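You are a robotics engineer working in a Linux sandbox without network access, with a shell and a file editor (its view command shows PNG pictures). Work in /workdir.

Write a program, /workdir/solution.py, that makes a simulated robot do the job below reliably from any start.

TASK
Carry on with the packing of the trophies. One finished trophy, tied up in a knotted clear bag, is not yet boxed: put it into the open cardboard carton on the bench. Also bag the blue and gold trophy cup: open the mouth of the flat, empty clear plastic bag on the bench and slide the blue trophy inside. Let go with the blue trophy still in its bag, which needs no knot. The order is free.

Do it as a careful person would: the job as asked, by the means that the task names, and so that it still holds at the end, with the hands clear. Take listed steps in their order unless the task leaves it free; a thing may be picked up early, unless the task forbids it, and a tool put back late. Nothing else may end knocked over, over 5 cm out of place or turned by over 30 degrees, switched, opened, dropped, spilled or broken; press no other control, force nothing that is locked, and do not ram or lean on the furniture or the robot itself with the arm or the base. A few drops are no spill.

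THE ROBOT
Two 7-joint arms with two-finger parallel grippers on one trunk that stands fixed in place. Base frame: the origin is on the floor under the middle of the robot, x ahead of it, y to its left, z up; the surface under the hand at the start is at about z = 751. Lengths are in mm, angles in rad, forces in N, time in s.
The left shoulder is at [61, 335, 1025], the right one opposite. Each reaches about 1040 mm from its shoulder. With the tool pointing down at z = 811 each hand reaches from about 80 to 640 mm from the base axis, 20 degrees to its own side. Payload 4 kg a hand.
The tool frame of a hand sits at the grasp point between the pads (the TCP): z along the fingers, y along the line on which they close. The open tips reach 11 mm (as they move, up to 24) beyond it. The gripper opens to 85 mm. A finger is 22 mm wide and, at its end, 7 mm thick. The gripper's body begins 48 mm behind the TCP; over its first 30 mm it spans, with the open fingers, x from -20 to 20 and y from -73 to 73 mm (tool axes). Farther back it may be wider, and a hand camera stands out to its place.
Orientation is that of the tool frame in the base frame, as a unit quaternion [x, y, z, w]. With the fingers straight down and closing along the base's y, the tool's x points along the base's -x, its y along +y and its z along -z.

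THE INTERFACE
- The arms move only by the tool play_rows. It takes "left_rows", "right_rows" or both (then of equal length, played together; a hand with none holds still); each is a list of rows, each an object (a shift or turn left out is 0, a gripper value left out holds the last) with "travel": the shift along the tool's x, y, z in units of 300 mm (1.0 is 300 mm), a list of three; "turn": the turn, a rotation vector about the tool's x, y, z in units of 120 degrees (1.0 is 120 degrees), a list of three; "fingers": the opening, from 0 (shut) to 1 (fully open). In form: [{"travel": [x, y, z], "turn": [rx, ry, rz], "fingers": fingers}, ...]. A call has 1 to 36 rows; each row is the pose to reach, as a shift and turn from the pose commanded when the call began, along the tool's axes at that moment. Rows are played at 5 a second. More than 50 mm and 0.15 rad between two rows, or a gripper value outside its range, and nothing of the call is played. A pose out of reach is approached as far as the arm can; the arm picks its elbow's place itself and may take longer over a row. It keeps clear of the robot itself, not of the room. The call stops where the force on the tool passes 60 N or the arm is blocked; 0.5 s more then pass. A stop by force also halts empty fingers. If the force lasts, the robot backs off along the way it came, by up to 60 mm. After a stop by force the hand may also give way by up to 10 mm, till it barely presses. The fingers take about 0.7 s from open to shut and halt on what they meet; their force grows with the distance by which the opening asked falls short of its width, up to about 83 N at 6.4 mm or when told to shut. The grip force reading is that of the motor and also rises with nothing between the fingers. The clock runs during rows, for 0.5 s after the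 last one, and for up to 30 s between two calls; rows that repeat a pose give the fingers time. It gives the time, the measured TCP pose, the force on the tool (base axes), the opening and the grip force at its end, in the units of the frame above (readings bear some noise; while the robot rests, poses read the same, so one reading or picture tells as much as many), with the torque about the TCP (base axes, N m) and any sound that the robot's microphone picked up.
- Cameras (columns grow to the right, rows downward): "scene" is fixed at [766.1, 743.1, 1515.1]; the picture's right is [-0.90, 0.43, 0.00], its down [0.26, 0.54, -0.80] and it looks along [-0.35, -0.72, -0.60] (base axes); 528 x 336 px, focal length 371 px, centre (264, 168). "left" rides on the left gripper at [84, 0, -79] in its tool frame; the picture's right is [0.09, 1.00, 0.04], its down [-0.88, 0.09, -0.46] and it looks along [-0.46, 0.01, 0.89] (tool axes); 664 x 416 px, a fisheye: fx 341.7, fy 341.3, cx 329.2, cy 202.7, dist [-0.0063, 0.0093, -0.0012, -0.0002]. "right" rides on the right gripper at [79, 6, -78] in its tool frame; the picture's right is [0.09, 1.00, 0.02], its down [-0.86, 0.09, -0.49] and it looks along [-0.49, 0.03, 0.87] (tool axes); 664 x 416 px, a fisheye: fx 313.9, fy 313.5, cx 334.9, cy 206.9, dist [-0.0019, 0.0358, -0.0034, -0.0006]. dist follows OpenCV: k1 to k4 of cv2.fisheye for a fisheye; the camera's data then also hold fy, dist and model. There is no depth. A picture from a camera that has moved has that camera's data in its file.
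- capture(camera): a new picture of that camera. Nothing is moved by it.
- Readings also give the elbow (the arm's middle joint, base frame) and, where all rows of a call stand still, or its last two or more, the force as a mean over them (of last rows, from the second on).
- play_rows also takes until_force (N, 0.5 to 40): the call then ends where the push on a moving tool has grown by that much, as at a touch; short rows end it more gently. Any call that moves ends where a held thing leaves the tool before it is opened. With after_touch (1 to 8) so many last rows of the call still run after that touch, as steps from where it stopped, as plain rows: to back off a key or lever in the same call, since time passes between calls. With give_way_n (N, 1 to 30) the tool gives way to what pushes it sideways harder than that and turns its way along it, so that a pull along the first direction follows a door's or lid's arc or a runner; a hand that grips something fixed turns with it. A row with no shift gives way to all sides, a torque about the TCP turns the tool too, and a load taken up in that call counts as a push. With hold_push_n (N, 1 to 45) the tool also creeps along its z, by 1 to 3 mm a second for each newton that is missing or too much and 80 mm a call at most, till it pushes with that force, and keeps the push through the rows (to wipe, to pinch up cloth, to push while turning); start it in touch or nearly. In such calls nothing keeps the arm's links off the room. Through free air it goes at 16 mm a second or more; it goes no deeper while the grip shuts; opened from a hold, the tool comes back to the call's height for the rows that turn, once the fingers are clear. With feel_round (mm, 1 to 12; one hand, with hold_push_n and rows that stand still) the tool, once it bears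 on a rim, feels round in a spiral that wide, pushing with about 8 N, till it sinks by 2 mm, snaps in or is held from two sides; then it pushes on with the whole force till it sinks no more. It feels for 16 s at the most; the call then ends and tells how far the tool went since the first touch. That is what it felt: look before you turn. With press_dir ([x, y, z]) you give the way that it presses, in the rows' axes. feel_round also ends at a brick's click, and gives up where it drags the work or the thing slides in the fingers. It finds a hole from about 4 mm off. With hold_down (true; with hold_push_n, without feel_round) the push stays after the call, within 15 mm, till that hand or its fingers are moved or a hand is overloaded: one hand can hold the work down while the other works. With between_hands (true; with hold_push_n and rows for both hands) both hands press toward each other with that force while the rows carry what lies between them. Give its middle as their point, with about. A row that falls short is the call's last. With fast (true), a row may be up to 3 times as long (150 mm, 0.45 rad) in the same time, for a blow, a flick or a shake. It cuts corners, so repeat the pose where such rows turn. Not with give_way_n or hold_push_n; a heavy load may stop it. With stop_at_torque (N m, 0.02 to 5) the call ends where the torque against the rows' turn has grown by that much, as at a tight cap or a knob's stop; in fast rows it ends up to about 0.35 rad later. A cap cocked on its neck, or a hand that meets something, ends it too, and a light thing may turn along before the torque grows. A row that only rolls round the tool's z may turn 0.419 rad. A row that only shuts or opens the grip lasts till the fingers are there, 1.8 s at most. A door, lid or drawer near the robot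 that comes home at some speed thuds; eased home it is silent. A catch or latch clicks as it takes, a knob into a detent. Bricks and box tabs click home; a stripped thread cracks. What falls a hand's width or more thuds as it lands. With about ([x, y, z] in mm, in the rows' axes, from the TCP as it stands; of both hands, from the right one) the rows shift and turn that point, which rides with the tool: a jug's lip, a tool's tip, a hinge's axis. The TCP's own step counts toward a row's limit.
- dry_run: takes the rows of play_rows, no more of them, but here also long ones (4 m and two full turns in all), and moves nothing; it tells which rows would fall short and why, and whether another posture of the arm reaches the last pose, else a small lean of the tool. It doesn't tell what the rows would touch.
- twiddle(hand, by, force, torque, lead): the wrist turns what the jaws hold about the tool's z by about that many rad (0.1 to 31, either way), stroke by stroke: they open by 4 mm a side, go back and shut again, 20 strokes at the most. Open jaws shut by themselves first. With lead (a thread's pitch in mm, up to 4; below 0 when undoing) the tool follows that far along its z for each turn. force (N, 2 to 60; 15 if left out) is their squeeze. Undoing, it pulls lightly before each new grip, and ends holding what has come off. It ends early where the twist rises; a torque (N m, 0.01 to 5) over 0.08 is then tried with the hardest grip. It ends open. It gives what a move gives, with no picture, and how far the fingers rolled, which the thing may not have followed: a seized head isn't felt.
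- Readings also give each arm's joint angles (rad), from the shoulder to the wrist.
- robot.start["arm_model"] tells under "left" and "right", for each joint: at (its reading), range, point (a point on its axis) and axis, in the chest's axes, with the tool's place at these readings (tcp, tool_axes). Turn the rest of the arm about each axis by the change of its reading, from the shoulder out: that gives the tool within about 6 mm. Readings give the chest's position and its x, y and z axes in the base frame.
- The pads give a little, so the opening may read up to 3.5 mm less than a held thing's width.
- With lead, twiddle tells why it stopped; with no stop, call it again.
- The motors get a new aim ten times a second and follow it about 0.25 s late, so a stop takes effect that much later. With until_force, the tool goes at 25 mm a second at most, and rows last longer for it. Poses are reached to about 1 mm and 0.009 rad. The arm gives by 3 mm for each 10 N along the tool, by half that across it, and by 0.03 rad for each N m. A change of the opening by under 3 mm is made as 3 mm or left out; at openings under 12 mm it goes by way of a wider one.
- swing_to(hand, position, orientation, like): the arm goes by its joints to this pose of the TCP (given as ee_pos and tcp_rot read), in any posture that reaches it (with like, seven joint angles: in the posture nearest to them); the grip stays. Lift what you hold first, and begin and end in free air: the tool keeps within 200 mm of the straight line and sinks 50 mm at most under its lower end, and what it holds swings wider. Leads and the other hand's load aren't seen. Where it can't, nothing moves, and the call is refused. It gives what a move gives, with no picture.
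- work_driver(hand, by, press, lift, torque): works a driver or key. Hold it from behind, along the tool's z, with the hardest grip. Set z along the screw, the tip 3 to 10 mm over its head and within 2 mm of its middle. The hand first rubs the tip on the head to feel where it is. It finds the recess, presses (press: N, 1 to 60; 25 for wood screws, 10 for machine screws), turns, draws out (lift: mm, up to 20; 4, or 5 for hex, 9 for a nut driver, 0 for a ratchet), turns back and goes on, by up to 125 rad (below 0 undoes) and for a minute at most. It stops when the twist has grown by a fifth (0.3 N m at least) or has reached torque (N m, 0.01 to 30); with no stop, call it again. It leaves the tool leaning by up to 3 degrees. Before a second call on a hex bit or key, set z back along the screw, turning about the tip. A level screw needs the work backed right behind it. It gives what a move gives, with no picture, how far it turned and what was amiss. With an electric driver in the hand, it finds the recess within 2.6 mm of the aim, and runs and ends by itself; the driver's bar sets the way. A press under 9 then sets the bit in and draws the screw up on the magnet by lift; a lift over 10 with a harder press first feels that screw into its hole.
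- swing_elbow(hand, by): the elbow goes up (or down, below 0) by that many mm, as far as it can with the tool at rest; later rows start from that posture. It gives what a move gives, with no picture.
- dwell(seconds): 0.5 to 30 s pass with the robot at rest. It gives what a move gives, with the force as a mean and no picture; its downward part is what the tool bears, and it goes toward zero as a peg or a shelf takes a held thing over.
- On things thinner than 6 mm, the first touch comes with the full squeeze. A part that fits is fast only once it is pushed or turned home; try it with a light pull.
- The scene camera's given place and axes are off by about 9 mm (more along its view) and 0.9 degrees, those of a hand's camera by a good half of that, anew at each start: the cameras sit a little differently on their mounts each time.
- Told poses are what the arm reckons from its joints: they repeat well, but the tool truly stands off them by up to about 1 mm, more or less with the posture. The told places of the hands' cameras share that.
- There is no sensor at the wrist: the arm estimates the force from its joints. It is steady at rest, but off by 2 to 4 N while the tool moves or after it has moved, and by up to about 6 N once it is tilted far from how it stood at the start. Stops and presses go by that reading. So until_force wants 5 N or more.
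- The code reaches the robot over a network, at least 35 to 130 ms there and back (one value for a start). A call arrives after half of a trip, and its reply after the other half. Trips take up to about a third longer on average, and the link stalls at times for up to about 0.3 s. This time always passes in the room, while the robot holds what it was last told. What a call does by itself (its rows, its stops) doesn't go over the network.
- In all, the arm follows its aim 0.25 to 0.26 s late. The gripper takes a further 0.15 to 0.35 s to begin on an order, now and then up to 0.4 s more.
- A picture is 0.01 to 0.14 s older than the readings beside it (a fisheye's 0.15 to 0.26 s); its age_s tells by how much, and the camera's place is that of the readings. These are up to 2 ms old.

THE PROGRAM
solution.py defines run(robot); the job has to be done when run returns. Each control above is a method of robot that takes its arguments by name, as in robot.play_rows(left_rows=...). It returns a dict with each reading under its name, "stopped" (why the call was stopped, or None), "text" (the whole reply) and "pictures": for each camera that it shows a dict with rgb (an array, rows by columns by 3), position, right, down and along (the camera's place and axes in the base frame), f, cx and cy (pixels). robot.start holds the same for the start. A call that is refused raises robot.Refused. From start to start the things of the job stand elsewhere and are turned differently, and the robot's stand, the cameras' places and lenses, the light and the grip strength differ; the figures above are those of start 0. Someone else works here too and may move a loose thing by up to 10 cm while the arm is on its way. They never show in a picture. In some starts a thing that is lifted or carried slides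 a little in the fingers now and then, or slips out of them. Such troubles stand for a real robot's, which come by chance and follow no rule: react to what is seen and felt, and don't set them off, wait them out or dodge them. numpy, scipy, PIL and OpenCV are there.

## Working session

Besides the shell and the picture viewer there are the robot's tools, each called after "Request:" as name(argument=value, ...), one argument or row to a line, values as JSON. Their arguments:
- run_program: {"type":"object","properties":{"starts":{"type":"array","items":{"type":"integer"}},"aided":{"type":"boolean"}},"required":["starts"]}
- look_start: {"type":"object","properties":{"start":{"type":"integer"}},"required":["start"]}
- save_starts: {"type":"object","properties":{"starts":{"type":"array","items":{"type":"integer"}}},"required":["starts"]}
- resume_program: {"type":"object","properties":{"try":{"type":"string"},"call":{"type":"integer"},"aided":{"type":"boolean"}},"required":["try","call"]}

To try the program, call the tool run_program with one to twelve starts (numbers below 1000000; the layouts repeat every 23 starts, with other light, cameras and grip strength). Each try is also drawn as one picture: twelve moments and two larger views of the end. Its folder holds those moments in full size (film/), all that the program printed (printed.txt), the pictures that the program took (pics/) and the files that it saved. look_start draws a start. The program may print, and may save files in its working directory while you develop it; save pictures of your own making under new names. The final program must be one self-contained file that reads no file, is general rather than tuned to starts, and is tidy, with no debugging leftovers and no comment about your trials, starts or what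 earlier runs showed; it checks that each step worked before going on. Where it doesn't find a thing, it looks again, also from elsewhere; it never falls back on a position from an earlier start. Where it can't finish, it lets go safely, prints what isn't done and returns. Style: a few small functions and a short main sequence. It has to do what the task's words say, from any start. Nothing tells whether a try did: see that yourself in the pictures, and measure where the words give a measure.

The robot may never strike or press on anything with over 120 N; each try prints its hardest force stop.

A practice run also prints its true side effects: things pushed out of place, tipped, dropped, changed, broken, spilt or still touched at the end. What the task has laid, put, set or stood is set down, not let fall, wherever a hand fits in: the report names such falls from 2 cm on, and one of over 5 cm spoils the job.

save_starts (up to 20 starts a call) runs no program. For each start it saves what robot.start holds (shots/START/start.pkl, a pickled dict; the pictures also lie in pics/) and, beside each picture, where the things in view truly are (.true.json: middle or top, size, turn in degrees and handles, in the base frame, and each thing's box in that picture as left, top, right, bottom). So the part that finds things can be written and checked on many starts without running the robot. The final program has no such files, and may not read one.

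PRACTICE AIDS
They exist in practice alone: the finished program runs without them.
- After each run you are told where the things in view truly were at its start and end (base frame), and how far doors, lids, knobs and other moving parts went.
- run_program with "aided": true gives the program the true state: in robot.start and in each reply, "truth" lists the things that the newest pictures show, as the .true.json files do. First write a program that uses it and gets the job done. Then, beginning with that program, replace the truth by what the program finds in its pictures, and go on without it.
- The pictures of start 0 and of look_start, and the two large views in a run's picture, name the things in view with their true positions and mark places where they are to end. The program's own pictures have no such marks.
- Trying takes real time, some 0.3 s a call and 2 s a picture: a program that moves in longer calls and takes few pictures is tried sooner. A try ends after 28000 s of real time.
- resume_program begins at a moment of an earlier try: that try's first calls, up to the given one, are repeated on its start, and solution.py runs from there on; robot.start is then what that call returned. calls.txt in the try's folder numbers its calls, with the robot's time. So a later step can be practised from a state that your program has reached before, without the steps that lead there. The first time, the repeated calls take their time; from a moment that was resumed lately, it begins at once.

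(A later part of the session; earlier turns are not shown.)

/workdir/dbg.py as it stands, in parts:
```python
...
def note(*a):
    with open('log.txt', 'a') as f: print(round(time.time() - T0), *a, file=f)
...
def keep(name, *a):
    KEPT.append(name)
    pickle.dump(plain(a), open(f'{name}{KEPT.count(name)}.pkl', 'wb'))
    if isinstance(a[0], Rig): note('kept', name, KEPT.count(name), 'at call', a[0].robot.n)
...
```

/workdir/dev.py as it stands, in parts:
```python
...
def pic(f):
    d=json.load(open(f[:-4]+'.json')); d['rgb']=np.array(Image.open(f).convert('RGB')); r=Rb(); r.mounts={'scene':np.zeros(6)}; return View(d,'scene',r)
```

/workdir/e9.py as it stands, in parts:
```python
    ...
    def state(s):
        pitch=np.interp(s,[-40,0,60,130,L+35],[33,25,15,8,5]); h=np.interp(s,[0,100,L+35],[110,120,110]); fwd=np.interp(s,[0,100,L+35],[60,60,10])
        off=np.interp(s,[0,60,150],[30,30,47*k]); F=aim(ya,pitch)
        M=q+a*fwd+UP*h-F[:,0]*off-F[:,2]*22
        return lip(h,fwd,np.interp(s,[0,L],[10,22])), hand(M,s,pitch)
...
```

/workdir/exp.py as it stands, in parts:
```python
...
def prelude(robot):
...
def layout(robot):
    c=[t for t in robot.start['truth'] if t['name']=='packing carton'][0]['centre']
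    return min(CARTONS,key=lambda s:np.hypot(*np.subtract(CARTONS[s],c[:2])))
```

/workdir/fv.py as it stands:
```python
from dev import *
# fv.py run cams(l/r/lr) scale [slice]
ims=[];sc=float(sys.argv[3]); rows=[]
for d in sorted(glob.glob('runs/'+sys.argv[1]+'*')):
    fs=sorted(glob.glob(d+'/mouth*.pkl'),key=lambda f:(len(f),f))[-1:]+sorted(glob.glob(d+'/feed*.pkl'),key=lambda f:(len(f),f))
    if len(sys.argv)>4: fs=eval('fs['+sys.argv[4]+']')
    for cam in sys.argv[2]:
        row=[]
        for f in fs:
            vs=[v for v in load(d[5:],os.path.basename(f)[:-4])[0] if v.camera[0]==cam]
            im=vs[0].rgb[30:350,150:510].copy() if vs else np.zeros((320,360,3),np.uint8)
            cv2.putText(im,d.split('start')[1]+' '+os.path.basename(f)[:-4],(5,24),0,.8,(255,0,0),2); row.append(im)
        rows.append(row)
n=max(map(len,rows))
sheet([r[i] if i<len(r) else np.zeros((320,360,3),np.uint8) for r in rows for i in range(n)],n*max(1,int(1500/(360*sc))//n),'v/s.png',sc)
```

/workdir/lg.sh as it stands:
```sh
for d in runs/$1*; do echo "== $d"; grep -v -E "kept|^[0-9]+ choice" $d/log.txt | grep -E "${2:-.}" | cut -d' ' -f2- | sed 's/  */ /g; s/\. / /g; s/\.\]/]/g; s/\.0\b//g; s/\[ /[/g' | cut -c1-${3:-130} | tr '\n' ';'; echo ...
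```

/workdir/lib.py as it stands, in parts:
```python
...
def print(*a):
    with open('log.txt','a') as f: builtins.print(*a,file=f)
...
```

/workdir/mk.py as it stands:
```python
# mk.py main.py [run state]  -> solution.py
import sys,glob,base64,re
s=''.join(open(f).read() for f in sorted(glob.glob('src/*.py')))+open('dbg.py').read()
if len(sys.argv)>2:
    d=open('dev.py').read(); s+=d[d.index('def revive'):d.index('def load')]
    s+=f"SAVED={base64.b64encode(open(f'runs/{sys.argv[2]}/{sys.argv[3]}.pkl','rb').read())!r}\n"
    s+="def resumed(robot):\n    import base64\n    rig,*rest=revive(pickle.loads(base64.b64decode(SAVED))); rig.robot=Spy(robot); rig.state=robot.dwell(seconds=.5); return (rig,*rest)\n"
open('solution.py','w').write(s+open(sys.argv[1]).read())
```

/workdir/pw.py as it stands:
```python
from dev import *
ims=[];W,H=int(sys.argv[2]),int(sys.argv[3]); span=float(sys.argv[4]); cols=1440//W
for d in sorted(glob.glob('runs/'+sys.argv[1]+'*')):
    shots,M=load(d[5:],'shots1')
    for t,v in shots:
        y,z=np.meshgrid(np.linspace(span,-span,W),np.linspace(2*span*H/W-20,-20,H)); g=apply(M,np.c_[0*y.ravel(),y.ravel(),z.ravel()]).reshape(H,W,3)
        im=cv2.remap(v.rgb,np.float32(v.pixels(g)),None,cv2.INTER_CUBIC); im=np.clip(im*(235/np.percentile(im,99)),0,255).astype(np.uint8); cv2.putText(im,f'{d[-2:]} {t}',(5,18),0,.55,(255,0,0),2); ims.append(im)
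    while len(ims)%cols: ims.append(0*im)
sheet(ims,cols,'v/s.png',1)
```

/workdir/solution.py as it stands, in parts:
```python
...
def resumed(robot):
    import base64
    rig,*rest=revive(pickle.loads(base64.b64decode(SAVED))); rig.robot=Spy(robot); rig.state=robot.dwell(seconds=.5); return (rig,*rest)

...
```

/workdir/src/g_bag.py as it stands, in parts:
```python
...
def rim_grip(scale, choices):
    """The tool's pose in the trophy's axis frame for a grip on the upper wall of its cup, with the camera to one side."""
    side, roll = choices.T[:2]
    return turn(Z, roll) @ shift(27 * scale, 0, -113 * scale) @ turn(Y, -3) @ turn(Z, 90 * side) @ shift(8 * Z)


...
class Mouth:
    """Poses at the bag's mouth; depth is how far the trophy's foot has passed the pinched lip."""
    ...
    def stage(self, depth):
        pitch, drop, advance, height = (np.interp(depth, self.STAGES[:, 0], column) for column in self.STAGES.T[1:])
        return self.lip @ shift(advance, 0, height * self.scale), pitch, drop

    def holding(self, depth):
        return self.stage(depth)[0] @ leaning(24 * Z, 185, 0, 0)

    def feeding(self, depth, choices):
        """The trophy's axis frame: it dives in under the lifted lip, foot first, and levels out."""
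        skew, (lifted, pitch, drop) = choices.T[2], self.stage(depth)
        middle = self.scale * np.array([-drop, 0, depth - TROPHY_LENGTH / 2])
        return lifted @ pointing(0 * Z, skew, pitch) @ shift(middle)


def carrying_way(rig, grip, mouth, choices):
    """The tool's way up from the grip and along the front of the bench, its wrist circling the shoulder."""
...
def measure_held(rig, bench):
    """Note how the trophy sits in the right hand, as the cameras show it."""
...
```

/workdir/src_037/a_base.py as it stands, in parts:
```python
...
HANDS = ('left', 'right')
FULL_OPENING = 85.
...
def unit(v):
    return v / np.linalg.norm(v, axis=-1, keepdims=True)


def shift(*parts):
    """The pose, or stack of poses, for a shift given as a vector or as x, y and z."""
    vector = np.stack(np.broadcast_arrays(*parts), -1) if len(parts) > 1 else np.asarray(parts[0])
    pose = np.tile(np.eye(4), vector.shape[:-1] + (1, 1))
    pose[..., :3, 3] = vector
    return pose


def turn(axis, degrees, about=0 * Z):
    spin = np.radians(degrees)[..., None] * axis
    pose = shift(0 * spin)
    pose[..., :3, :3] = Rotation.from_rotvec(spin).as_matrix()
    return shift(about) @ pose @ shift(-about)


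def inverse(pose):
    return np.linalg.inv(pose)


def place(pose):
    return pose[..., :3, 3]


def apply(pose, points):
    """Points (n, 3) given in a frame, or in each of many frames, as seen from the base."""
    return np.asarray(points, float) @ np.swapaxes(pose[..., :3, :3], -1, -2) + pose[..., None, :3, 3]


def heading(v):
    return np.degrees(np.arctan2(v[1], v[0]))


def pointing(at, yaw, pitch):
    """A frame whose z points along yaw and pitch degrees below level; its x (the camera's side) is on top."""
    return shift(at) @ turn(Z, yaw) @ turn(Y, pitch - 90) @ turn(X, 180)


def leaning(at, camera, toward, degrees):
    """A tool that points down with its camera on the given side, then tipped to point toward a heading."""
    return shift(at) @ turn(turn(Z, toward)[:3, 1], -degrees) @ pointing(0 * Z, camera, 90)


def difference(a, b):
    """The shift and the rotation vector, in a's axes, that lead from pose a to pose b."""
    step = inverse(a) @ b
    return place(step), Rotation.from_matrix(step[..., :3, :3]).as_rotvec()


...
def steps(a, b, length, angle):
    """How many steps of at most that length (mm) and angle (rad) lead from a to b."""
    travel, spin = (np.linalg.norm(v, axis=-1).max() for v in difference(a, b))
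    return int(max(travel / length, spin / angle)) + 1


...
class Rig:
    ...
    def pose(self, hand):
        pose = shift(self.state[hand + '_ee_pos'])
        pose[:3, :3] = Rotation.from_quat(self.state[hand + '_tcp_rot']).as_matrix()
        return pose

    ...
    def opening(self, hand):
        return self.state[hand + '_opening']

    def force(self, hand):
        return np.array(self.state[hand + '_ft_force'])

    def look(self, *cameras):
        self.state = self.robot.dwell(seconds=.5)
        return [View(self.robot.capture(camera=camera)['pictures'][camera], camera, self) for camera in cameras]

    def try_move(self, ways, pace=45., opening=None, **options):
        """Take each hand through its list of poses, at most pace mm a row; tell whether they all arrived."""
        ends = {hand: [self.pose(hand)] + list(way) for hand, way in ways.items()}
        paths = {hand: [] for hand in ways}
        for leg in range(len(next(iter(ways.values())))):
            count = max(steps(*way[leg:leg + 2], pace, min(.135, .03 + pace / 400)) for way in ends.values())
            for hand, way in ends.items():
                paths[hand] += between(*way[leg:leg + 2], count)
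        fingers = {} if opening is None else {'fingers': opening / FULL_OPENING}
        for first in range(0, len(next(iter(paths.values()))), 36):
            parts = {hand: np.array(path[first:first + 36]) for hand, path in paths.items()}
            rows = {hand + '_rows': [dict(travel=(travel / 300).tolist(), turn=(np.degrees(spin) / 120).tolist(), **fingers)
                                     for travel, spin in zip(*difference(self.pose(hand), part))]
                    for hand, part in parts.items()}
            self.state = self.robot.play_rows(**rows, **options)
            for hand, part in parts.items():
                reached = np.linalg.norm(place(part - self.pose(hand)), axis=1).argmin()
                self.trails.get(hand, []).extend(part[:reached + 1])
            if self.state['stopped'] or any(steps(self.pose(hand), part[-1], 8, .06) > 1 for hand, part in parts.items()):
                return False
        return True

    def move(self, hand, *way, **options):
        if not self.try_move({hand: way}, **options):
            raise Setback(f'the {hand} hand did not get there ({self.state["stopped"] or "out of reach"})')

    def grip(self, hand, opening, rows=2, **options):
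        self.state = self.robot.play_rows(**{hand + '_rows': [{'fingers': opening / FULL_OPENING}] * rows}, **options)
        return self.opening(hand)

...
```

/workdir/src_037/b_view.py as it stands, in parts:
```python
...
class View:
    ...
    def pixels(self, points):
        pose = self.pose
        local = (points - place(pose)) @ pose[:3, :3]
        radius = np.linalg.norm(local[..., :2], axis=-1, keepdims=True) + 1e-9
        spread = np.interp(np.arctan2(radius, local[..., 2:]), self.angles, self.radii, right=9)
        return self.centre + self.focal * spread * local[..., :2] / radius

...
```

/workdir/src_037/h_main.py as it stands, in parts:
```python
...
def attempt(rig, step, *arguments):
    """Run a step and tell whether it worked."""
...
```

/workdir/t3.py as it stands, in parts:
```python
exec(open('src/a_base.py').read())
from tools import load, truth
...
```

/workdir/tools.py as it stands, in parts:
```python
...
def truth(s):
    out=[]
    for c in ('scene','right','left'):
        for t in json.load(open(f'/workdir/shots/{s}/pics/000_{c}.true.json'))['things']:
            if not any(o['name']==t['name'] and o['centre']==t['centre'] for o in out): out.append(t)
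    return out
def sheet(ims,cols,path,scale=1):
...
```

View /workdir/v/s.png

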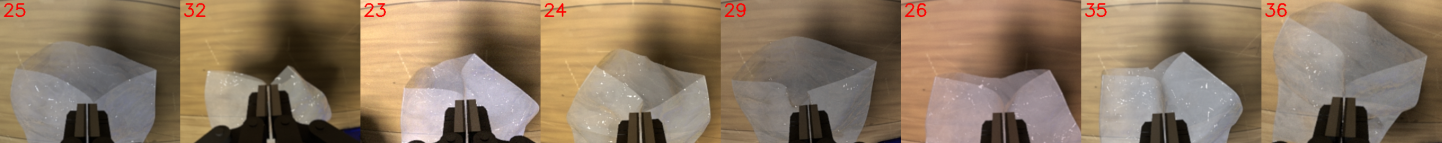

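```bash
cd /workdir && python - <<'E'
p='src/a_base.py'; s=open(p).read()
a=s.index("        fingers = {} if opening is None"); b=s.index("    def move(self")
s=s[:a]+'''        if opening is not None:
            options['fingers'] = opening / FULL_OPENING
        count = len(next(iter(paths.values())))
        pieces = [slice(first, first + 24) for first in range(0, count, 24)] + [slice(-1, None)] * (count > 12)
        return all(self.play({hand: np.array(path[piece]) for hand, path in paths.items()}, **options)
                   <= (1 if piece is pieces[-1] else 4) for piece in pieces)

    def play(self, paths, fingers=None, **options):
        """Play one row for each pose; tell by how many small steps the hands missed the last one."""
        extra = {} if fingers is None else {'fingers': fingers}
        rows = {hand + '_rows': [dict(travel=(travel / 300).tolist(), turn=(np.degrees(spin) / 120).tolist(), **extra)
                                 for travel, spin in zip(*difference(self.pose(hand), path))]
                for hand, path in paths.items()}
        self.state = self.robot.play_rows(**rows, **options)
        for hand, path in paths.items():
            reached = np.linalg.norm(place(path - self.pose(hand)), axis=1).argmin()
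            self.trails.get(hand, []).extend(path[:reached + 1])
        return np.inf if self.state['stopped'] else max(steps(self.pose(hand), paths[hand][-1], 8, .06) for hand in paths)

'''+s[b:]
open(p,'w').write(s)
E
cat > e27.py <<'E'

def run(robot):
    rig,B,k,M=prelude(robot); f={29:22,35:22,25:5,43:5}[layout(robot)]
    rig.try_move({'right':[M@pointing([-90,-55,90],6,8),M@pointing([-70,-65,90],0,8)@turn(Z,-105),M@pointing([-66,-70,62],-8,8)@turn(Z,-105)]},opening=0.)
    shots=[]
    def rec(t):
        note(t,rig.opening('left'),round(rig.pose('left')[2,3]-B.height,1),rig.force('left')[2]); shots.append([f'{f}N {t}',rig.look('right')[0]])
    P=lambda h,x=0: M@leaning([6+x,0,h],182,0,0)
    rig.move('left',P(50),pace=30,opening=62*k); rig.move('left',P(25))
    rig.grip('left',62*k,5,hold_push_n=f)
    for o in (52,42,30):
        rig.grip('left',o*k,2,hold_push_n=f); rec(o)
    rig.move('left',P(55),pace=15); rec('off')
    keep('shots',shots,M)
E
cat exp.py e27.py > e.py; python mk.py e.py
```

```text
(no output)
```

Request:
run_program(
  starts=[29,35,25,43],
  aided=true,
)

```text
start 29: the program crashed; ended at 63 s after 31 calls; force stops 0; side effects: stock cup lies mostly off the cloth; picture: runs/041_start29/film.png
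truly, at the start (base frame, mm): knotted trophy pack middle [393.0, 397.0, 855.0], turned 5.0 degrees; packing carton middle [859.0, -574.0, 907.0], turned -41.0 degrees; trophy cup middle [400.0, -184.0, 864.0], turned 89.0 degrees; clear plastic bag middle [714.0, 103.0, 831.0]
truly, at the end (base frame, mm): knotted trophy pack middle [393.0, 397.0, 855.0], turned 5.0 degrees; packing carton middle [859.0, -574.0, 907.0], turned -41.0 degrees; trophy cup middle [400.0, -184.0, 864.0], turned 89.0 degrees; clear plastic bag middle [690.0, 114.0, 834.0]; trophy cup middle [610.0, 418.0, 864.0], turned -81.0 degrees; trophy cup middle [893.0, 294.0, 873.0], turned -162.0 degrees
Traceback (most recent call last):
  File "solution.py", line 1197, in run
    rig.move('left',P(55),pace=15); rec('off')
    ~~~~~~~~^^^^^^^^^^^^^^^^^^^^^^
  File "solution.py", line 202, in move
    raise Setback(f'the {hand} hand did not get there ({self.state["stopped"] or "out of reach"})')
<run_path>.Setback: the left hand did not get there (stopped in row 3 (left hand): the held thing left the tool; the commanded pose is now the measured one)

start 35: the program crashed; ended at 46 s after 27 calls; force stops 0; side effects: stock cup lies mostly off the cloth; picture: runs/041_start35/film.png
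truly, at the start (base frame, mm): knotted trophy pack middle [312.0, 338.0, 764.0], turned 32.0 degrees; packing carton middle [789.0, -457.0, 810.0], turned 5.0 degrees; trophy cup middle [395.0, -156.0, 772.0], turned 97.0 degrees; clear plastic bag middle [638.0, 126.0, 743.0]
truly, at the end (base frame, mm): knotted trophy pack middle [312.0, 338.0, 764.0], turned 32.0 degrees; packing carton middle [789.0, -457.0, 810.0], turned 5.0 degrees; trophy cup middle [395.0, -156.0, 772.0], turned 97.0 degrees; clear plastic bag middle [628.0, 127.0, 744.0]; trophy cup middle [515.0, 390.0, 772.0], turned -74.0 degrees; trophy cup middle [774.0, 312.0, 780.0], turned -155.0 degrees; weighing tray middle [901.0, 109.0, 760.0], turned 6.0 degrees; shallow crate middle [765.0, 427.0, 791.0], turned 6.0 degrees; trophy cup middle [768.0, 427.0, 779.0], turned -3.0 degrees
truly, parts that move: packing carton left flap turns from 0 (shut) to 125 (open) degrees: 125 at the start, 125 to 125 on the way, 125 at the end
Traceback (most recent call last):
  File "solution.py", line 1197, in run
    rig.move('left',P(55),pace=15); rec('off')
    ~~~~~~~~^^^^^^^^^^^^^^^^^^^^^^
  File "solution.py", line 202, in move
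    raise Setback(f'the {hand} hand did not get there ({self.state["stopped"] or "out of reach"})')
<run_path>.Setback: the left hand did not get there (stopped in row 3 (left hand): the held thing left the tool; the commanded pose is now the measured one)

start 25: the program ran to its end; ended at 52 s after 30 calls; force stops 0; side effects: stock cup lies mostly off the cloth; picture: runs/041_start25/film.png
truly, at the start (base frame, mm): knotted trophy pack middle [374.0, 357.0, 882.0], turned 19.0 degrees; packing carton middle [749.0, -303.0, 936.0], turned -8.0 degrees; trophy cup middle [407.0, -204.0, 892.0], turned 72.0 degrees; clear plastic bag middle [714.0, 97.0, 858.0]; packing carton left flap middle [543.0, -273.0, 1082.0], turned to 125.1 degrees (shut 0.0, open 125.0); packing carton rear flap middle [773.0, -140.0, 1101.0], turned to 96.0 degrees (shut 0.0, open 110.0)
truly, at the end (base frame, mm): knotted trophy pack middle [374.0, 357.0, 882.0], turned 19.0 degrees; packing carton middle [749.0, -303.0, 936.0], turned -8.0 degrees; trophy cup middle [407.0, -204.0, 892.0], turned 72.0 degrees; clear plastic bag middle [707.0, 94.0, 860.0]; trophy cup middle [597.0, 412.0, 892.0], turned -79.0 degrees; packing carton left flap middle [543.0, -273.0, 1082.0], turned to 125.1 degrees (shut 0.0, open 125.0); bagged trophy middle [757.0, -231.0, 897.0]; packing carton rear flap middle [773.0, -140.0, 1101.0], turned to 96.0 degrees (shut 0.0, open 110.0); trophy cup middle [888.0, 297.0, 901.0], turned -160.0 degrees
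truly, parts that move: packing carton left flap turns from 0 (shut) to 125 (open) degrees: 125.1 at the start, 125.1 to 125.1 on the way, 125.1 at the end; packing carton rear flap turns from 0 (shut) to 110 (open) degrees: 96 at the start, 96 to 96 on the way, 96 at the end

start 43: the program ran to its end; ended at 60 s after 34 calls; force stops 0; side effects: stock cup lies mostly off the cloth; picture: runs/041_start43/film.png
truly, at the start (base frame, mm): knotted trophy pack middle [310.0, 323.0, 778.0], turned 19.0 degrees; packing carton middle [787.0, -498.0, 826.0], turned -180.0 degrees; trophy cup middle [380.0, -179.0, 787.0], turned 96.0 degrees; clear plastic bag middle [633.0, 113.0, 757.0]; packing carton right flap middle [624.0, -498.0, 968.0], turned to 104.0 degrees (shut 0.0, open 110.0); packing carton near flap middle [786.0, -302.0, 949.0], turned to 140.2 degrees (shut 0.0, open 140.0)
truly, at the end (base frame, mm): knotted trophy pack middle [310.0, 323.0, 778.0], turned 19.0 degrees; packing carton middle [787.0, -498.0, 826.0], turned -180.0 degrees; trophy cup middle [380.0, -179.0, 787.0], turned 96.0 degrees; clear plastic bag middle [626.0, 114.0, 757.0]; trophy cup middle [506.0, 386.0, 787.0], turned -74.0 degrees; trophy cup middle [774.0, 307.0, 795.0], turned 167.0 degrees; weighing tray middle [905.0, 95.0, 773.0], turned 6.0 degrees; shallow crate middle [765.0, 424.0, 807.0], turned 6.0 degrees; trophy cup middle [768.0, 424.0, 795.0], turned -3.0 degrees
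truly, parts that move: packing carton right flap turns from 0 (shut) to 110 (open) degrees: 104 at the start, 104 to 104 on the way, 104 at the end; packing carton near flap turns from 0 (shut) to 140 (open) degrees: 140.2 at the start, 140.2 to 140.2 on the way, 140.2 at the end
```

```bash
cd /workdir && cat > pr.py <<'E'
from dev import *
ims=[]
for d in sys.argv[2:]:
    fs=[f for f in sorted(glob.glob(f'runs/{d}/pics/*_right.png')) if '/000_' not in f][:int(sys.argv[1])]
    for f in fs:
        im=np.array(Image.open(f).convert('RGB')); v=pic(f); c=place(v.pose); h=c[2]
        R=cv2.getRotationMatrix2D((300,170),105,1); 
        up=v.pose[:3,:3]; fw=unit(turn(Z,18)[:3,:3]@up[:,2]*[1,1,0]); le=np.cross(Z,fw)
        y,z=np.meshgrid(np.linspace(80,-100,480),np.linspace(0,-70,186)); g=c+150*fw+y[...,None]*le+z[...,None]*Z
        im=cv2.remap(v.rgb,np.float32(v.pixels(g)),None,cv2.INTER_CUBIC); im=np.clip(im*(235/np.percentile(im,99)),0,255).astype(np.uint8); cv2.putText(im,d[-2:],(5,18),0,.6,(255,0,0),2); ims.append(im)
sheet(ims,3,'v/s.png',1)
E
python pr.py 3 041_start29 041_start35 041_start25 041_start43; bash lg.sh 041 '^[0-9]+ [0-9o]' | tr '\n' ' '
```

```text
== runs/041_start25 52 58.3 20.7 5.6;42 45.2 23.2 6.1;30 31.9 24.8 5.2;off 34.8 54.4 1.6; == runs/041_start29 52 60.1 17.7 19.7;42 51.6 10.6 22.1;30 36.8 18.6 23.3; == runs/041_start35 52 49.7 21.7 22.7;42 40.4 23 25;30 27.9 24.2 22.3; == runs/041_start43 52 53.2 21.7 5.9;42 41.5 23.4 5.2;30 29.2 24.4 5.2;off 28.8 52.3 0.4; 
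```

View /workdir/v/s.png

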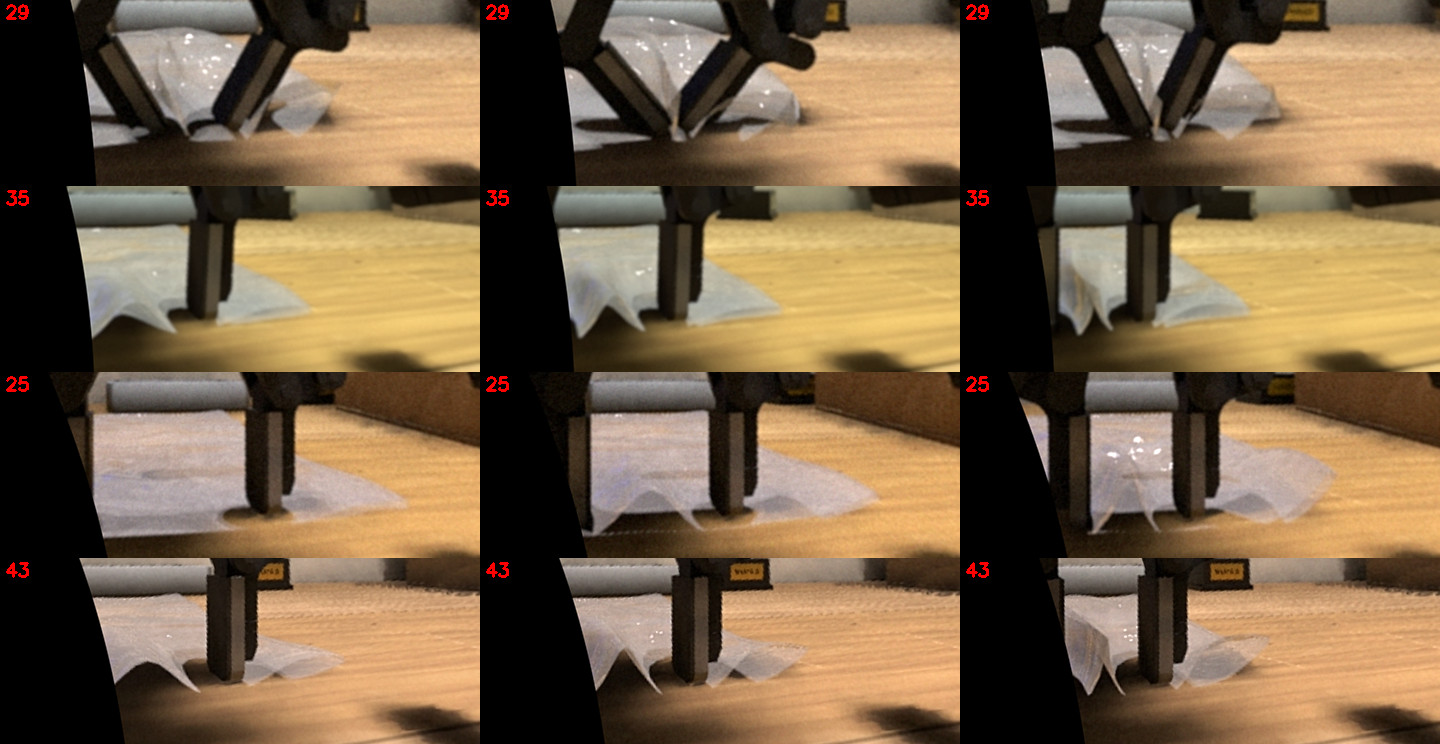

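```bash
cd /workdir && sed -i "s/if '\/000_' not in f\]\[:int(sys.argv\[1\])\]/if '\/000_' not in f]; fs=eval('fs['+sys.argv[1]+']')/; s/np.linspace(80,-100,480)/np.linspace(95,-85,480)/" pr.py && python pr.py 3:4 041_start25 041_start43
```

```text
(no output)
```

View /workdir/v/s.png

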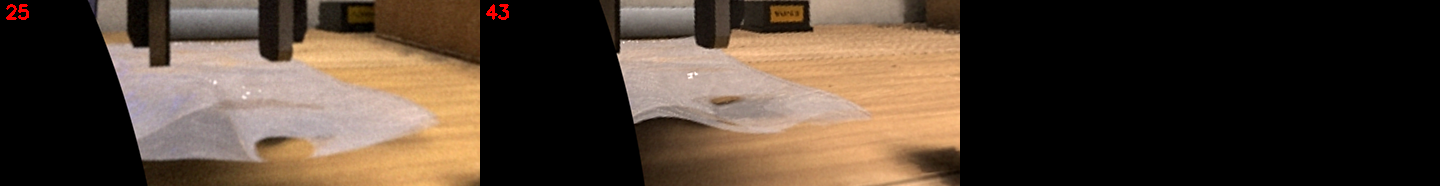

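```bash
cd /workdir && cat > e28.py <<'E'

def sag(o): return 57-np.sqrt(57**2-((o-10)/2)**2)
def settle(rig,z):
    for _ in range(4):
        e=z-rig.pose('left')[2,3]
        if abs(e)<.25: break
        rig.state=rig.robot.play_rows(left_rows=[dict(travel=[0,0,-e/300])])
def run(robot):
    rig,B,k,M=prelude(robot)
    rig.try_move({'right':[M@pointing([-90,-55,90],6,8),M@pointing([-80,-65,90],0,8)@turn(Z,-105),M@pointing([-80,-50,62],4,8)@turn(Z,-105)]},opening=0.)
    shots=[]
    def rec(t): shots.append([t,rig.look('right')[0]])
    P=lambda h,x=6: M@leaning([x,0,h],182,0,0)
    rig.move('left',P(50,-28),pace=30,opening=10); rig.move('left',P(28,-28)); rig.grip('left',10,5,hold_push_n=6)
    z0=rig.pose('left')[2,3]-B.height; rig.try_move({'left':[P(40,-28)]})
    for dz in (4,3,2,1):
        o0=56*k; rig.try_move({'left':[P(40)]},opening=o0); rig.try_move({'left':[P(z0+dz-sag(o0))]},pace=10); settle(rig,B.height+z0+dz-sag(o0))
        gaps=[rig.pose('left')[2,3]-B.height-z0+sag(o0)]
        os_=np.linspace(o0,28,6)[1:]
        rig.state=rig.robot.play_rows(left_rows=[dict(travel=[0,0,(sag(o)-sag(o0))/300],fingers=o/85) for o in os_ for _ in (0,1)])
        rec(f'{dz}'); note(dz,np.round(gaps+[rig.pose('left')[2,3]-B.height-z0+sag(rig.opening('left'))],1),rig.force('left')[2])
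        rig.try_move({'left':[P(55)]},pace=15); rec('off')
    rig.try_move({'left':[P(40,150)]},opening=10); rig.try_move({'left':[P(29,150)]}); rig.grip('left',10,5,hold_push_n=6); note('bare',round(z0,1),'film',round(rig.pose('left')[2,3]-B.height,1))
    keep('shots',shots,M)
E
cat exp.py e28.py > e.py; python mk.py e.py
```

```text
(no output)
```

Request:
run_program(
  starts=[35,23],
  aided=true,
)

```text
start 35: the program ran to its end; ended at 99 s after 55 calls; force stops 0; side effects: bag is still touched; stock cup lies mostly off the cloth; picture: runs/042_start35/film.png
truly, at the start (base frame, mm): knotted trophy pack middle [312.0, 338.0, 764.0], turned 32.0 degrees; packing carton middle [789.0, -457.0, 810.0], turned 5.0 degrees; trophy cup middle [395.0, -156.0, 772.0], turned 97.0 degrees; clear plastic bag middle [638.0, 126.0, 743.0]
truly, at the end (base frame, mm): knotted trophy pack middle [312.0, 338.0, 764.0], turned 32.0 degrees; packing carton middle [789.0, -457.0, 810.0], turned 5.0 degrees; trophy cup middle [395.0, -156.0, 772.0], turned 97.0 degrees; clear plastic bag middle [629.0, 126.0, 744.0]; trophy cup middle [774.0, 312.0, 780.0], turned -155.0 degrees; weighing tray middle [901.0, 109.0, 760.0], turned 6.0 degrees; trophy cup middle [515.0, 390.0, 772.0], turned -74.0 degrees; trophy lid middle [889.0, 324.0, 784.0], turned -155.0 degrees; trophy cup middle [768.0, 427.0, 779.0], turned -3.0 degrees; shallow crate middle [765.0, 427.0, 791.0], turned 6.0 degrees; trophy base middle [920.0, -98.0, 763.0], turned -29.0 degrees; trophy cup middle [750.0, 541.0, 779.0], turned -164.0 degrees
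truly, parts that move: packing carton left flap turns from 0 (shut) to 125 (open) degrees: 125 at the start, 125 to 125 on the way, 125 at the end

start 23: the program ran to its end; ended at 100 s after 65 calls; force stops 0; side effects: bag is still touched; stock cup lies mostly off the cloth; picture: runs/042_start23/film.png
truly, at the start (base frame, mm): knotted trophy pack middle [364.0, 293.0, 775.0], turned -1.0 degrees; packing carton middle [704.0, -302.0, 822.0], turned -83.0 degrees; trophy cup middle [398.0, -217.0, 783.0], turned 86.0 degrees; clear plastic bag middle [660.0, 24.0, 753.0]; packing carton near flap middle [512.0, -327.0, 944.0], turned to 140.3 degrees (shut 0.0, open 140.0); packing carton left flap middle [680.0, -119.0, 953.0], turned to 125.1 degrees (shut 0.0, open 125.0); trophy cup middle [585.0, 314.0, 783.0], turned -104.0 degrees; trophy lid middle [626.0, -193.0, 794.0], turned -68.0 degrees; bagged trophy middle [640.0, -308.0, 788.0]; trophy cup middle [641.0, -311.0, 790.0], turned -68.0 degrees; packing carton right flap middle [724.0, -462.0, 963.0], turned to 104.0 degrees (shut 0.0, open 110.0)
truly, at the end (base frame, mm): knotted trophy pack middle [364.0, 293.0, 775.0], turned -1.0 degrees; packing carton middle [704.0, -302.0, 822.0], turned -83.0 degrees; trophy cup middle [398.0, -217.0, 783.0], turned 86.0 degrees; clear plastic bag middle [657.0, 30.0, 754.0]; packing carton left flap middle [680.0, -119.0, 953.0], turned to 125.1 degrees (shut 0.0, open 125.0); trophy cup middle [833.0, 188.0, 792.0], turned 157.0 degrees; weighing tray middle [922.0, -42.0, 771.0], turned -4.0 degrees; trophy cup middle [585.0, 314.0, 783.0], turned -104.0 degrees; bagged trophy middle [640.0, -308.0, 788.0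]; bagged trophy middle [767.0, -292.0, 788.0]; trophy cup middle [641.0, -311.0, 790.0], turned -68.0 degrees; trophy cup middle [768.0, -294.0, 790.0], turned -78.0 degrees; trophy lid middle [951.0, 179.0, 796.0], turned 157.0 degrees; trophy cup middle [847.0, 304.0, 791.0], turned -14.0 degrees; shallow crate middle [845.0, 305.0, 803.0], turned -4.0 degrees; packing carton near flap middle [512.0, -327.0, 944.0], turned to 140.3 degrees (shut 0.0, open 140.0)
truly, parts that move: packing carton near flap turns from 0 (shut) to 140 (open) degrees: 140.3 at the start, 140.3 to 140.3 on the way, 140.3 at the end; packing carton left flap turns from 0 (shut) to 125 (open) degrees: 125.1 at the start, 125.1 to 125.1 on the way, 125.1 at the end; packing carton right flap turns from 0 (shut) to 110 (open) degrees: 104 at the start, 104 to 104 on the way, 104 at the end
```

```bash
cd /workdir && bash lg.sh 042; python pw.py 042 360 120 100
```

```text
== runs/042_start23
4 [3.8 4.6] -0.3;3 [2.8 2.6] -0.8;2 [1.9 1.8] 0.3;1 [1.3 1.1] 3.3;bare 24.6 film 25.6;
== runs/042_start35
4 [4.1 4 ] -0.6;3 [3.1 2.7] 0.6;2 [2.1 1.8] 1.4;1 [1.2 1.1] 2.3;bare 24.1 film 24.9;
```

View /workdir/v/s.png

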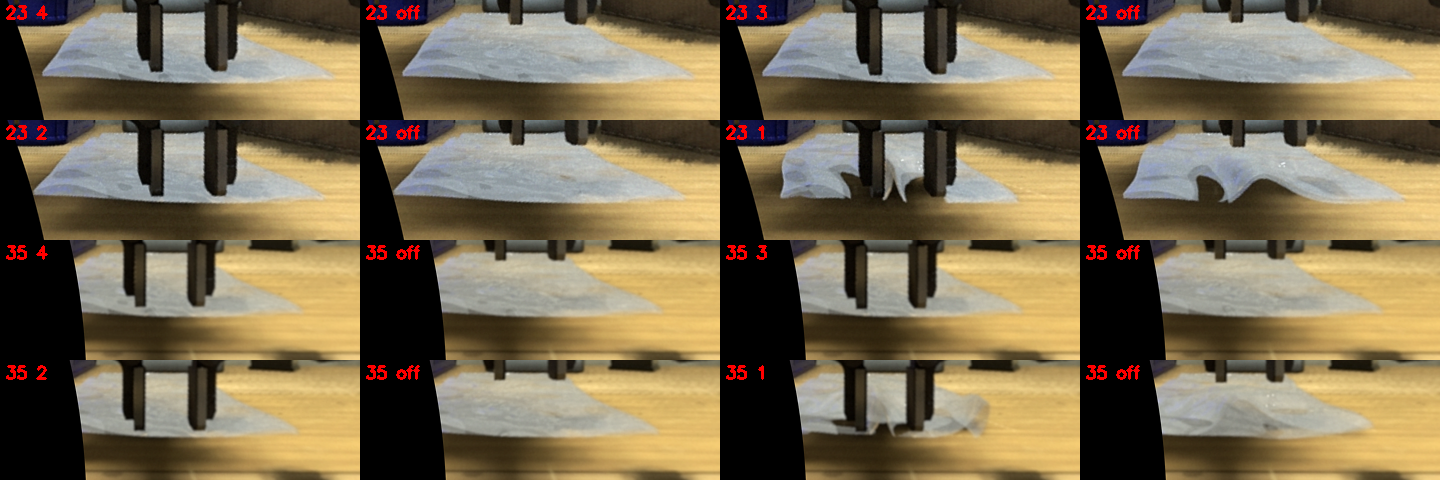

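```bash
cd /workdir && cat > e26.py <<'E'

def run(robot):
    rig,bench=resumed(robot); m=Mouth(bench); c=np.array(CH,float)
    m.lip=rig.pose('left')@inverse(m.holding(-75))@m.lip; m.lip=shift(*m.lip[:2,3],bench.height)@turn(Z,heading(m.lip[:,0]))
    rig.held['right']=inverse(rim_grip(bench.scale,c))
    way=carrying_way(rig,rig.pose('right'),m,c)
    rig.move('right',way[-1],m.feeding(-75,c)@rim_grip(bench.scale,c),pace=20)
    measure_held(rig,bench); keep('ready',rig,bench,c,m)
    attempt(rig,finish,bench,c,m)
E
(cat e26.py; echo "CH=[1,6,0,-5,-3,0,3,-15,-5,63,14.]") > e.py; python mk.py e.py 038_start24 state1
```

```text
(no output)
```

Request:
resume_program(
  try="038_start24",
  call=82,
)

```text
start 24: the program ran to its end; ended at 202 s after 25 calls; force stops 0; side effects: bag was pushed out of place; stock cup is still touched; picture: runs/043_start24/film.png
truly, at the start (base frame, mm): knotted trophy pack middle [386.0, 374.0, 891.0], turned 9.0 degrees; packing carton middle [770.0, -505.0, 945.0], turned -13.0 degrees; trophy cup middle [406.0, -204.0, 901.0], turned 90.0 degrees; clear plastic bag middle [725.0, 93.0, 867.0]; packing carton left flap middle [566.0, -457.0, 1093.0], turned to 125.1 degrees (shut 0.0, open 125.0)
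truly, at the end (base frame, mm): knotted trophy pack middle [386.0, 374.0, 891.0], turned 9.0 degrees; packing carton middle [770.0, -505.0, 945.0], turned -13.0 degrees; trophy cup middle [656.0, 97.0, 915.0], turned 71.0 degrees; clear plastic bag middle [776.0, 41.0, 915.0]; trophy cup middle [614.0, 414.0, 901.0], turned -99.0 degrees; trophy cup middle [906.0, 293.0, 910.0], turned 161.0 degrees
truly, parts that move: packing carton left flap turns from 0 (shut) to 125 (open) degrees: 125.1 at the start, 125.1 to 125.1 on the way, 125.1 at the end
Setback: the trophy did not slide into the bag
```

```bash
cd /workdir && (cat e26.py; echo "CH=[1,-5,-9,20,-9,2,-13,-36,8,8,11]") > e.py; python mk.py e.py 038_start37 state1
```

```text
(no output)
```

Request:
resume_program(
  try="038_start37",
  call=94,
)

```text
start 37: the program ran to its end; ended at 206 s after 25 calls; force stops 0; side effects: bag was pushed out of place; stock cup is still touched; picture: runs/044_start37/film.png
truly, at the start (base frame, mm): knotted trophy pack middle [333.0, 365.0, 881.0], turned 22.0 degrees; packing carton middle [903.0, -524.0, 934.0], turned -78.0 degrees; trophy cup middle [362.0, -211.0, 890.0], turned 92.0 degrees; clear plastic bag middle [664.0, 95.0, 857.0]
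truly, at the end (base frame, mm): knotted trophy pack middle [322.0, 369.0, 881.0], turned 16.0 degrees; packing carton middle [903.0, -524.0, 934.0], turned -78.0 degrees; trophy cup middle [580.0, 89.0, 916.0], turned 82.0 degrees; clear plastic bag middle [720.0, 19.0, 905.0]; trophy cup middle [543.0, 408.0, 890.0], turned -78.0 degrees; trophy cup middle [835.0, 300.0, 899.0], turned 163.0 degrees
truly, parts that move: packing carton near flap turns from 0 (shut) to 140 (open) degrees: 140.3 at the start, 140.3 to 140.3 on the way, 140.3 at the end; packing carton right flap turns from 0 (shut) to 110 (open) degrees: 104 at the start, 104 to 104 on the way, 104 at the end; packing carton left flap turns from 0 (shut) to 125 (open) degrees: 125.1 at the start, 125.1 to 125.1 on the way, 125.1 at the end
Setback: the trophy did not slide into the bag
```

```bash
cd /workdir && bash lg.sh 04[34]; python fv.py 04[34] lr .52
```

```text
== runs/043_start24
in hand [-0.8 0.8 0.4 3.5 -4.6] 0.18 foot [[-21 -14 0]];feed -30 True (1.5, [-1, 0, 1]) (4, [2, 2, -1]);feed 25 True (1.5, [-0, -0, 1]) (4, [3, 3, 1]);feed 79 True (1.5, [-2, 0, 1]) (4, [0, 3, -0]);feed 134 True (1.5, [0, 1, -1]) (4, [1, 3, 1]);STOP call 21 play_rows row 6 (left hand): the held thing left the tool; the commanded p [-1, 0.9, -0.6] [2, 3.5, -2.1];feed 188 False (0.5, [-1, 1, -1]) (4, [2, 4, -2]);SETBACK the trophy did not slide into the bag 202.1;
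== runs/044_start37
in hand [4.9 1.3 18.9 -0.7 -3 ] 0.26 foot [[-8 4 18]];feed -30 True (1.7, [-1, -2, 1]) (3.1, [3, 0, -0]);feed 25 True (1.7, [0, -1, 1]) (3.1, [3, -0, -0]);feed 79 True (1.7, [0, -2, 1]) (3.1, [2, -0, -0]);feed 134 True (1.7, [1, -2, 0]) (3.1, [2, -1, 0]);STOP call 21 play_rows row 6 (left hand): the held thing left the tool; the commanded p [1.2, -0.8, 1.2] [3.6, 0.1, 1.1];feed 188 False (0, [1, -1, 1]) (3.1, [4, 0, 1]);SETBACK the trophy did not slide into the bag 206.2;
```

View /workdir/v/s.png

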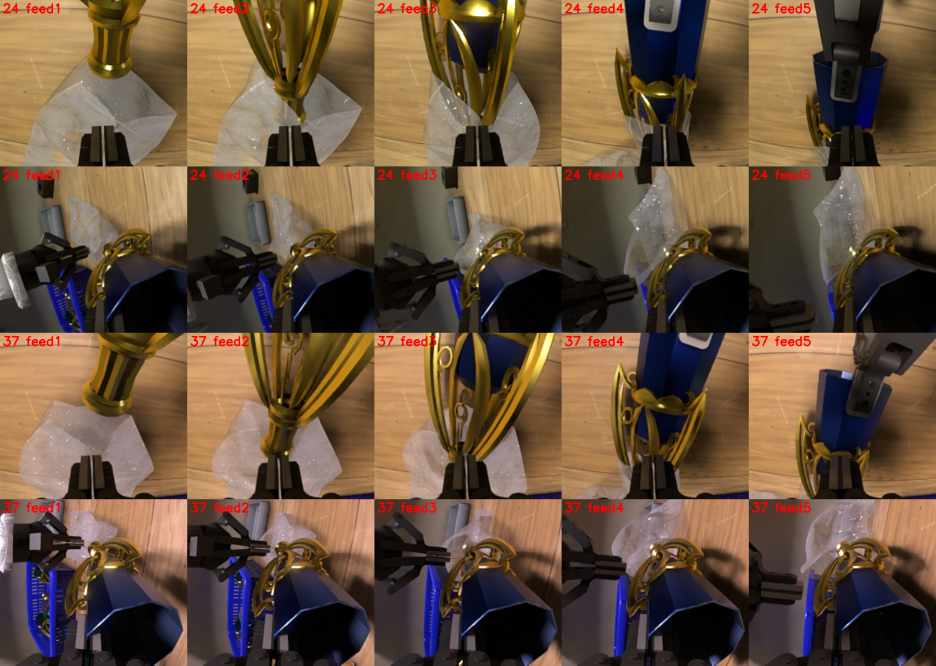

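```bash
cd /workdir && python - <<'E'
from tools import *
for s in (0,1):
  for t in truth(s):
    if t['name'] in('trophy cup','clear plastic bag'): print({k:v for k,v in t.items() if k not in('box',)}); 
  break
E
cat > e29.py <<'E'

def ready(robot):
    rig,bench=resumed(robot); m=Mouth(bench); c=np.array(CH,float)
    m.lip=rig.pose('left')@inverse(m.holding(-75))@m.lip; m.lip=shift(*m.lip[:2,3],bench.height)@turn(Z,heading(m.lip[:,0]))
    g=rim_grip(bench.scale,c); rig.held['right']=inverse(g)
    rig.move('right',carrying_way(rig,rig.pose('right'),m,c)[-1],m.feeding(-75,c)@g,pace=20)
    return rig,bench,m,c,g
def snap(rig): keep('feed', rig.look(*HANDS), rig.pose('left'), rig.pose('right'))
CH=[1,6,0,-5,-3,0,3,-15,-5,63,14.]
E
cat > e30.py <<'E'
def run(robot):
    rig,bench,m,c,g=ready(robot); last=-75
    for d in (70,82,94,106,118,130,100,70):
        ds=np.linspace(last,d,int(abs(d-last)/10)+2)[1:]; last=d
        rig.try_move({'left':[m.holding(x) for x in ds],'right':[m.feeding(x,c)@g for x in ds]},pace=20); snap(rig)
        T=[t for t in robot.capture(camera='left')['truth'] if t['name']=='clear plastic bag'][0]
        note(d,apply(inverse(m.stage(d)[0]),T['corners'])[1:3].round().tolist())
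E
cat e29.py e30.py > e.py; python mk.py e.py 038_start24 state1
```

```text
{'name': 'trophy cup', 'centre': [397.0, -217.0, 783.0], 'size': [84.0, 88.0, 227.0], 'yaw': 104.0, 'tilt': 85, 'foot_top_z': [731.0, 836.0]}
{'name': 'clear plastic bag', 'centre': [660.0, 24.0, 753.0], 'corners': [[823.0, 90.0, 755.0], [512.0, 111.0, 752.0], [498.0, -49.0, 753.0], [809.0, -70.0, 755.0]], 'top_z': 760.0}
{'name': 'trophy cup', 'centre': [584.0, 314.0, 783.0], 'size': [84.0, 88.0, 227.0], 'yaw': -104.0, 'tilt': 85, 'foot_top_z': [731.0, 836.0]}
```

Request:
resume_program(
  try="038_start24",
  call=82,
  aided=true,
)

```text
start 24: the program ran to its end; ended at 202 s after 43 calls; force stops 0; side effects: stock cup is still touched; bag is still touched; picture: runs/045_start24/film.png
truly, at the start (base frame, mm): knotted trophy pack middle [386.0, 374.0, 891.0], turned 9.0 degrees; packing carton middle [770.0, -505.0, 945.0], turned -13.0 degrees; trophy cup middle [406.0, -204.0, 901.0], turned 90.0 degrees; clear plastic bag middle [725.0, 93.0, 867.0]; packing carton left flap middle [566.0, -457.0, 1093.0], turned to 125.1 degrees (shut 0.0, open 125.0)
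truly, at the end (base frame, mm): knotted trophy pack middle [386.0, 374.0, 891.0], turned 9.0 degrees; packing carton middle [770.0, -505.0, 945.0], turned -13.0 degrees; trophy cup middle [533.0, 104.0, 955.0], turned 58.0 degrees; clear plastic bag middle [724.0, 75.0, 897.0]; trophy cup middle [614.0, 414.0, 901.0], turned -99.0 degrees; trophy cup middle [906.0, 293.0, 910.0], turned 161.0 degrees
truly, parts that move: packing carton left flap turns from 0 (shut) to 125 (open) degrees: 125.1 at the start, 125.1 to 125.1 on the way, 125.1 at the end
```

```bash
cd /workdir && bash lg.sh 045; sed -i 's/n\*max(1,int(1500\/(360\*sc))\/\/n)/(n*(int(1500\/(360*sc))\/\/n) or int(1500\/(360*sc)))/' fv.py; python fv.py 045 l 1
```

```text
== runs/045_start24
70 [[-43, -38, -52], [282, -114, -113]];82 [[-36, -37, -59], [288, -112, -112]];94 [[-25, -36, -66], [284, -127, -115]];106 [[-12, -38, -73], [288, -125, -116]];118 [[4, -42, -55], [283, -150, -117]];130 [[-3, -0, -4], [260, -182, -117]];100 [[-12, -38, -70], [269, -162, -114]];70 [[-16, -46, -64], [271, -157, -111]];
```

View /workdir/v/s.png

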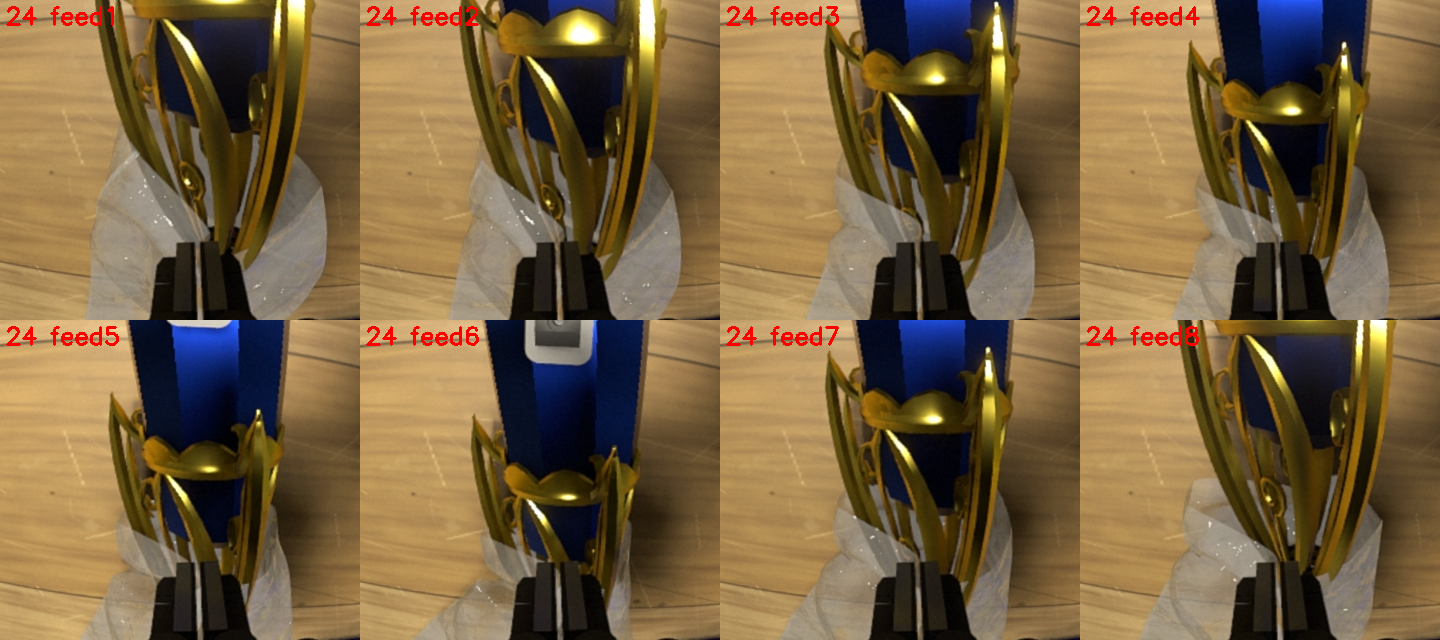

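```bash
cd /workdir && cat > e30.py <<'E'
def run(robot):
    rig,bench,m,c,g=ready(robot); last=-75; m.STAGES=np.array(ST)
    for d in (70,100,130,165):
        ds=np.linspace(last,d,int(abs(d-last)/(STEP if d>70 else 8))+2)[1:]; last=d
        ok=rig.try_move({'left':[m.holding(x) for x in ds],'right':[m.feeding(x,c)@ROLL(x)@g for x in ds]},pace=30); snap(rig)
        if not ok: break
E
cat > va.py <<'E'
ST=[(-75, 40, 36, 40, 98), (-20, 30, 36, 40, 98), (40, 17, 36, 40, 102), (110, 8, 46, 40, 106),(160, 6, 48, 35, 106)]
STEP=10; ROLL=lambda d: turn(Z,np.interp(d,[-75,20],[0,25]))
E
cat > vb.py <<'E'
ST=[(-75, 40, 36, 40, 98), (-20, 30, 34, 40, 98), (40, 17, 30, 40, 102), (110, 8, 35, 40, 106),(160, 6, 37, 35, 106)]
STEP=10; ROLL=lambda d: turn(Z,np.interp(d,[-75,20],[0,-20]))
E
cat > vc.py <<'E'
ST=[(-75, 40, 36, 40, 98), (-20, 30, 36, 40, 98), (40, 17, 36, 40, 102), (110, 8, 46, 40, 106),(160, 6, 48, 35, 106)]
STEP=2; ROLL=lambda d: turn(Z,-15+40*np.sin(max(d-70,0)/15*2*np.pi))
E
cat e29.py e30.py va.py > e.py; python mk.py e.py 038_start24 state1
```

```text
(no output)
```

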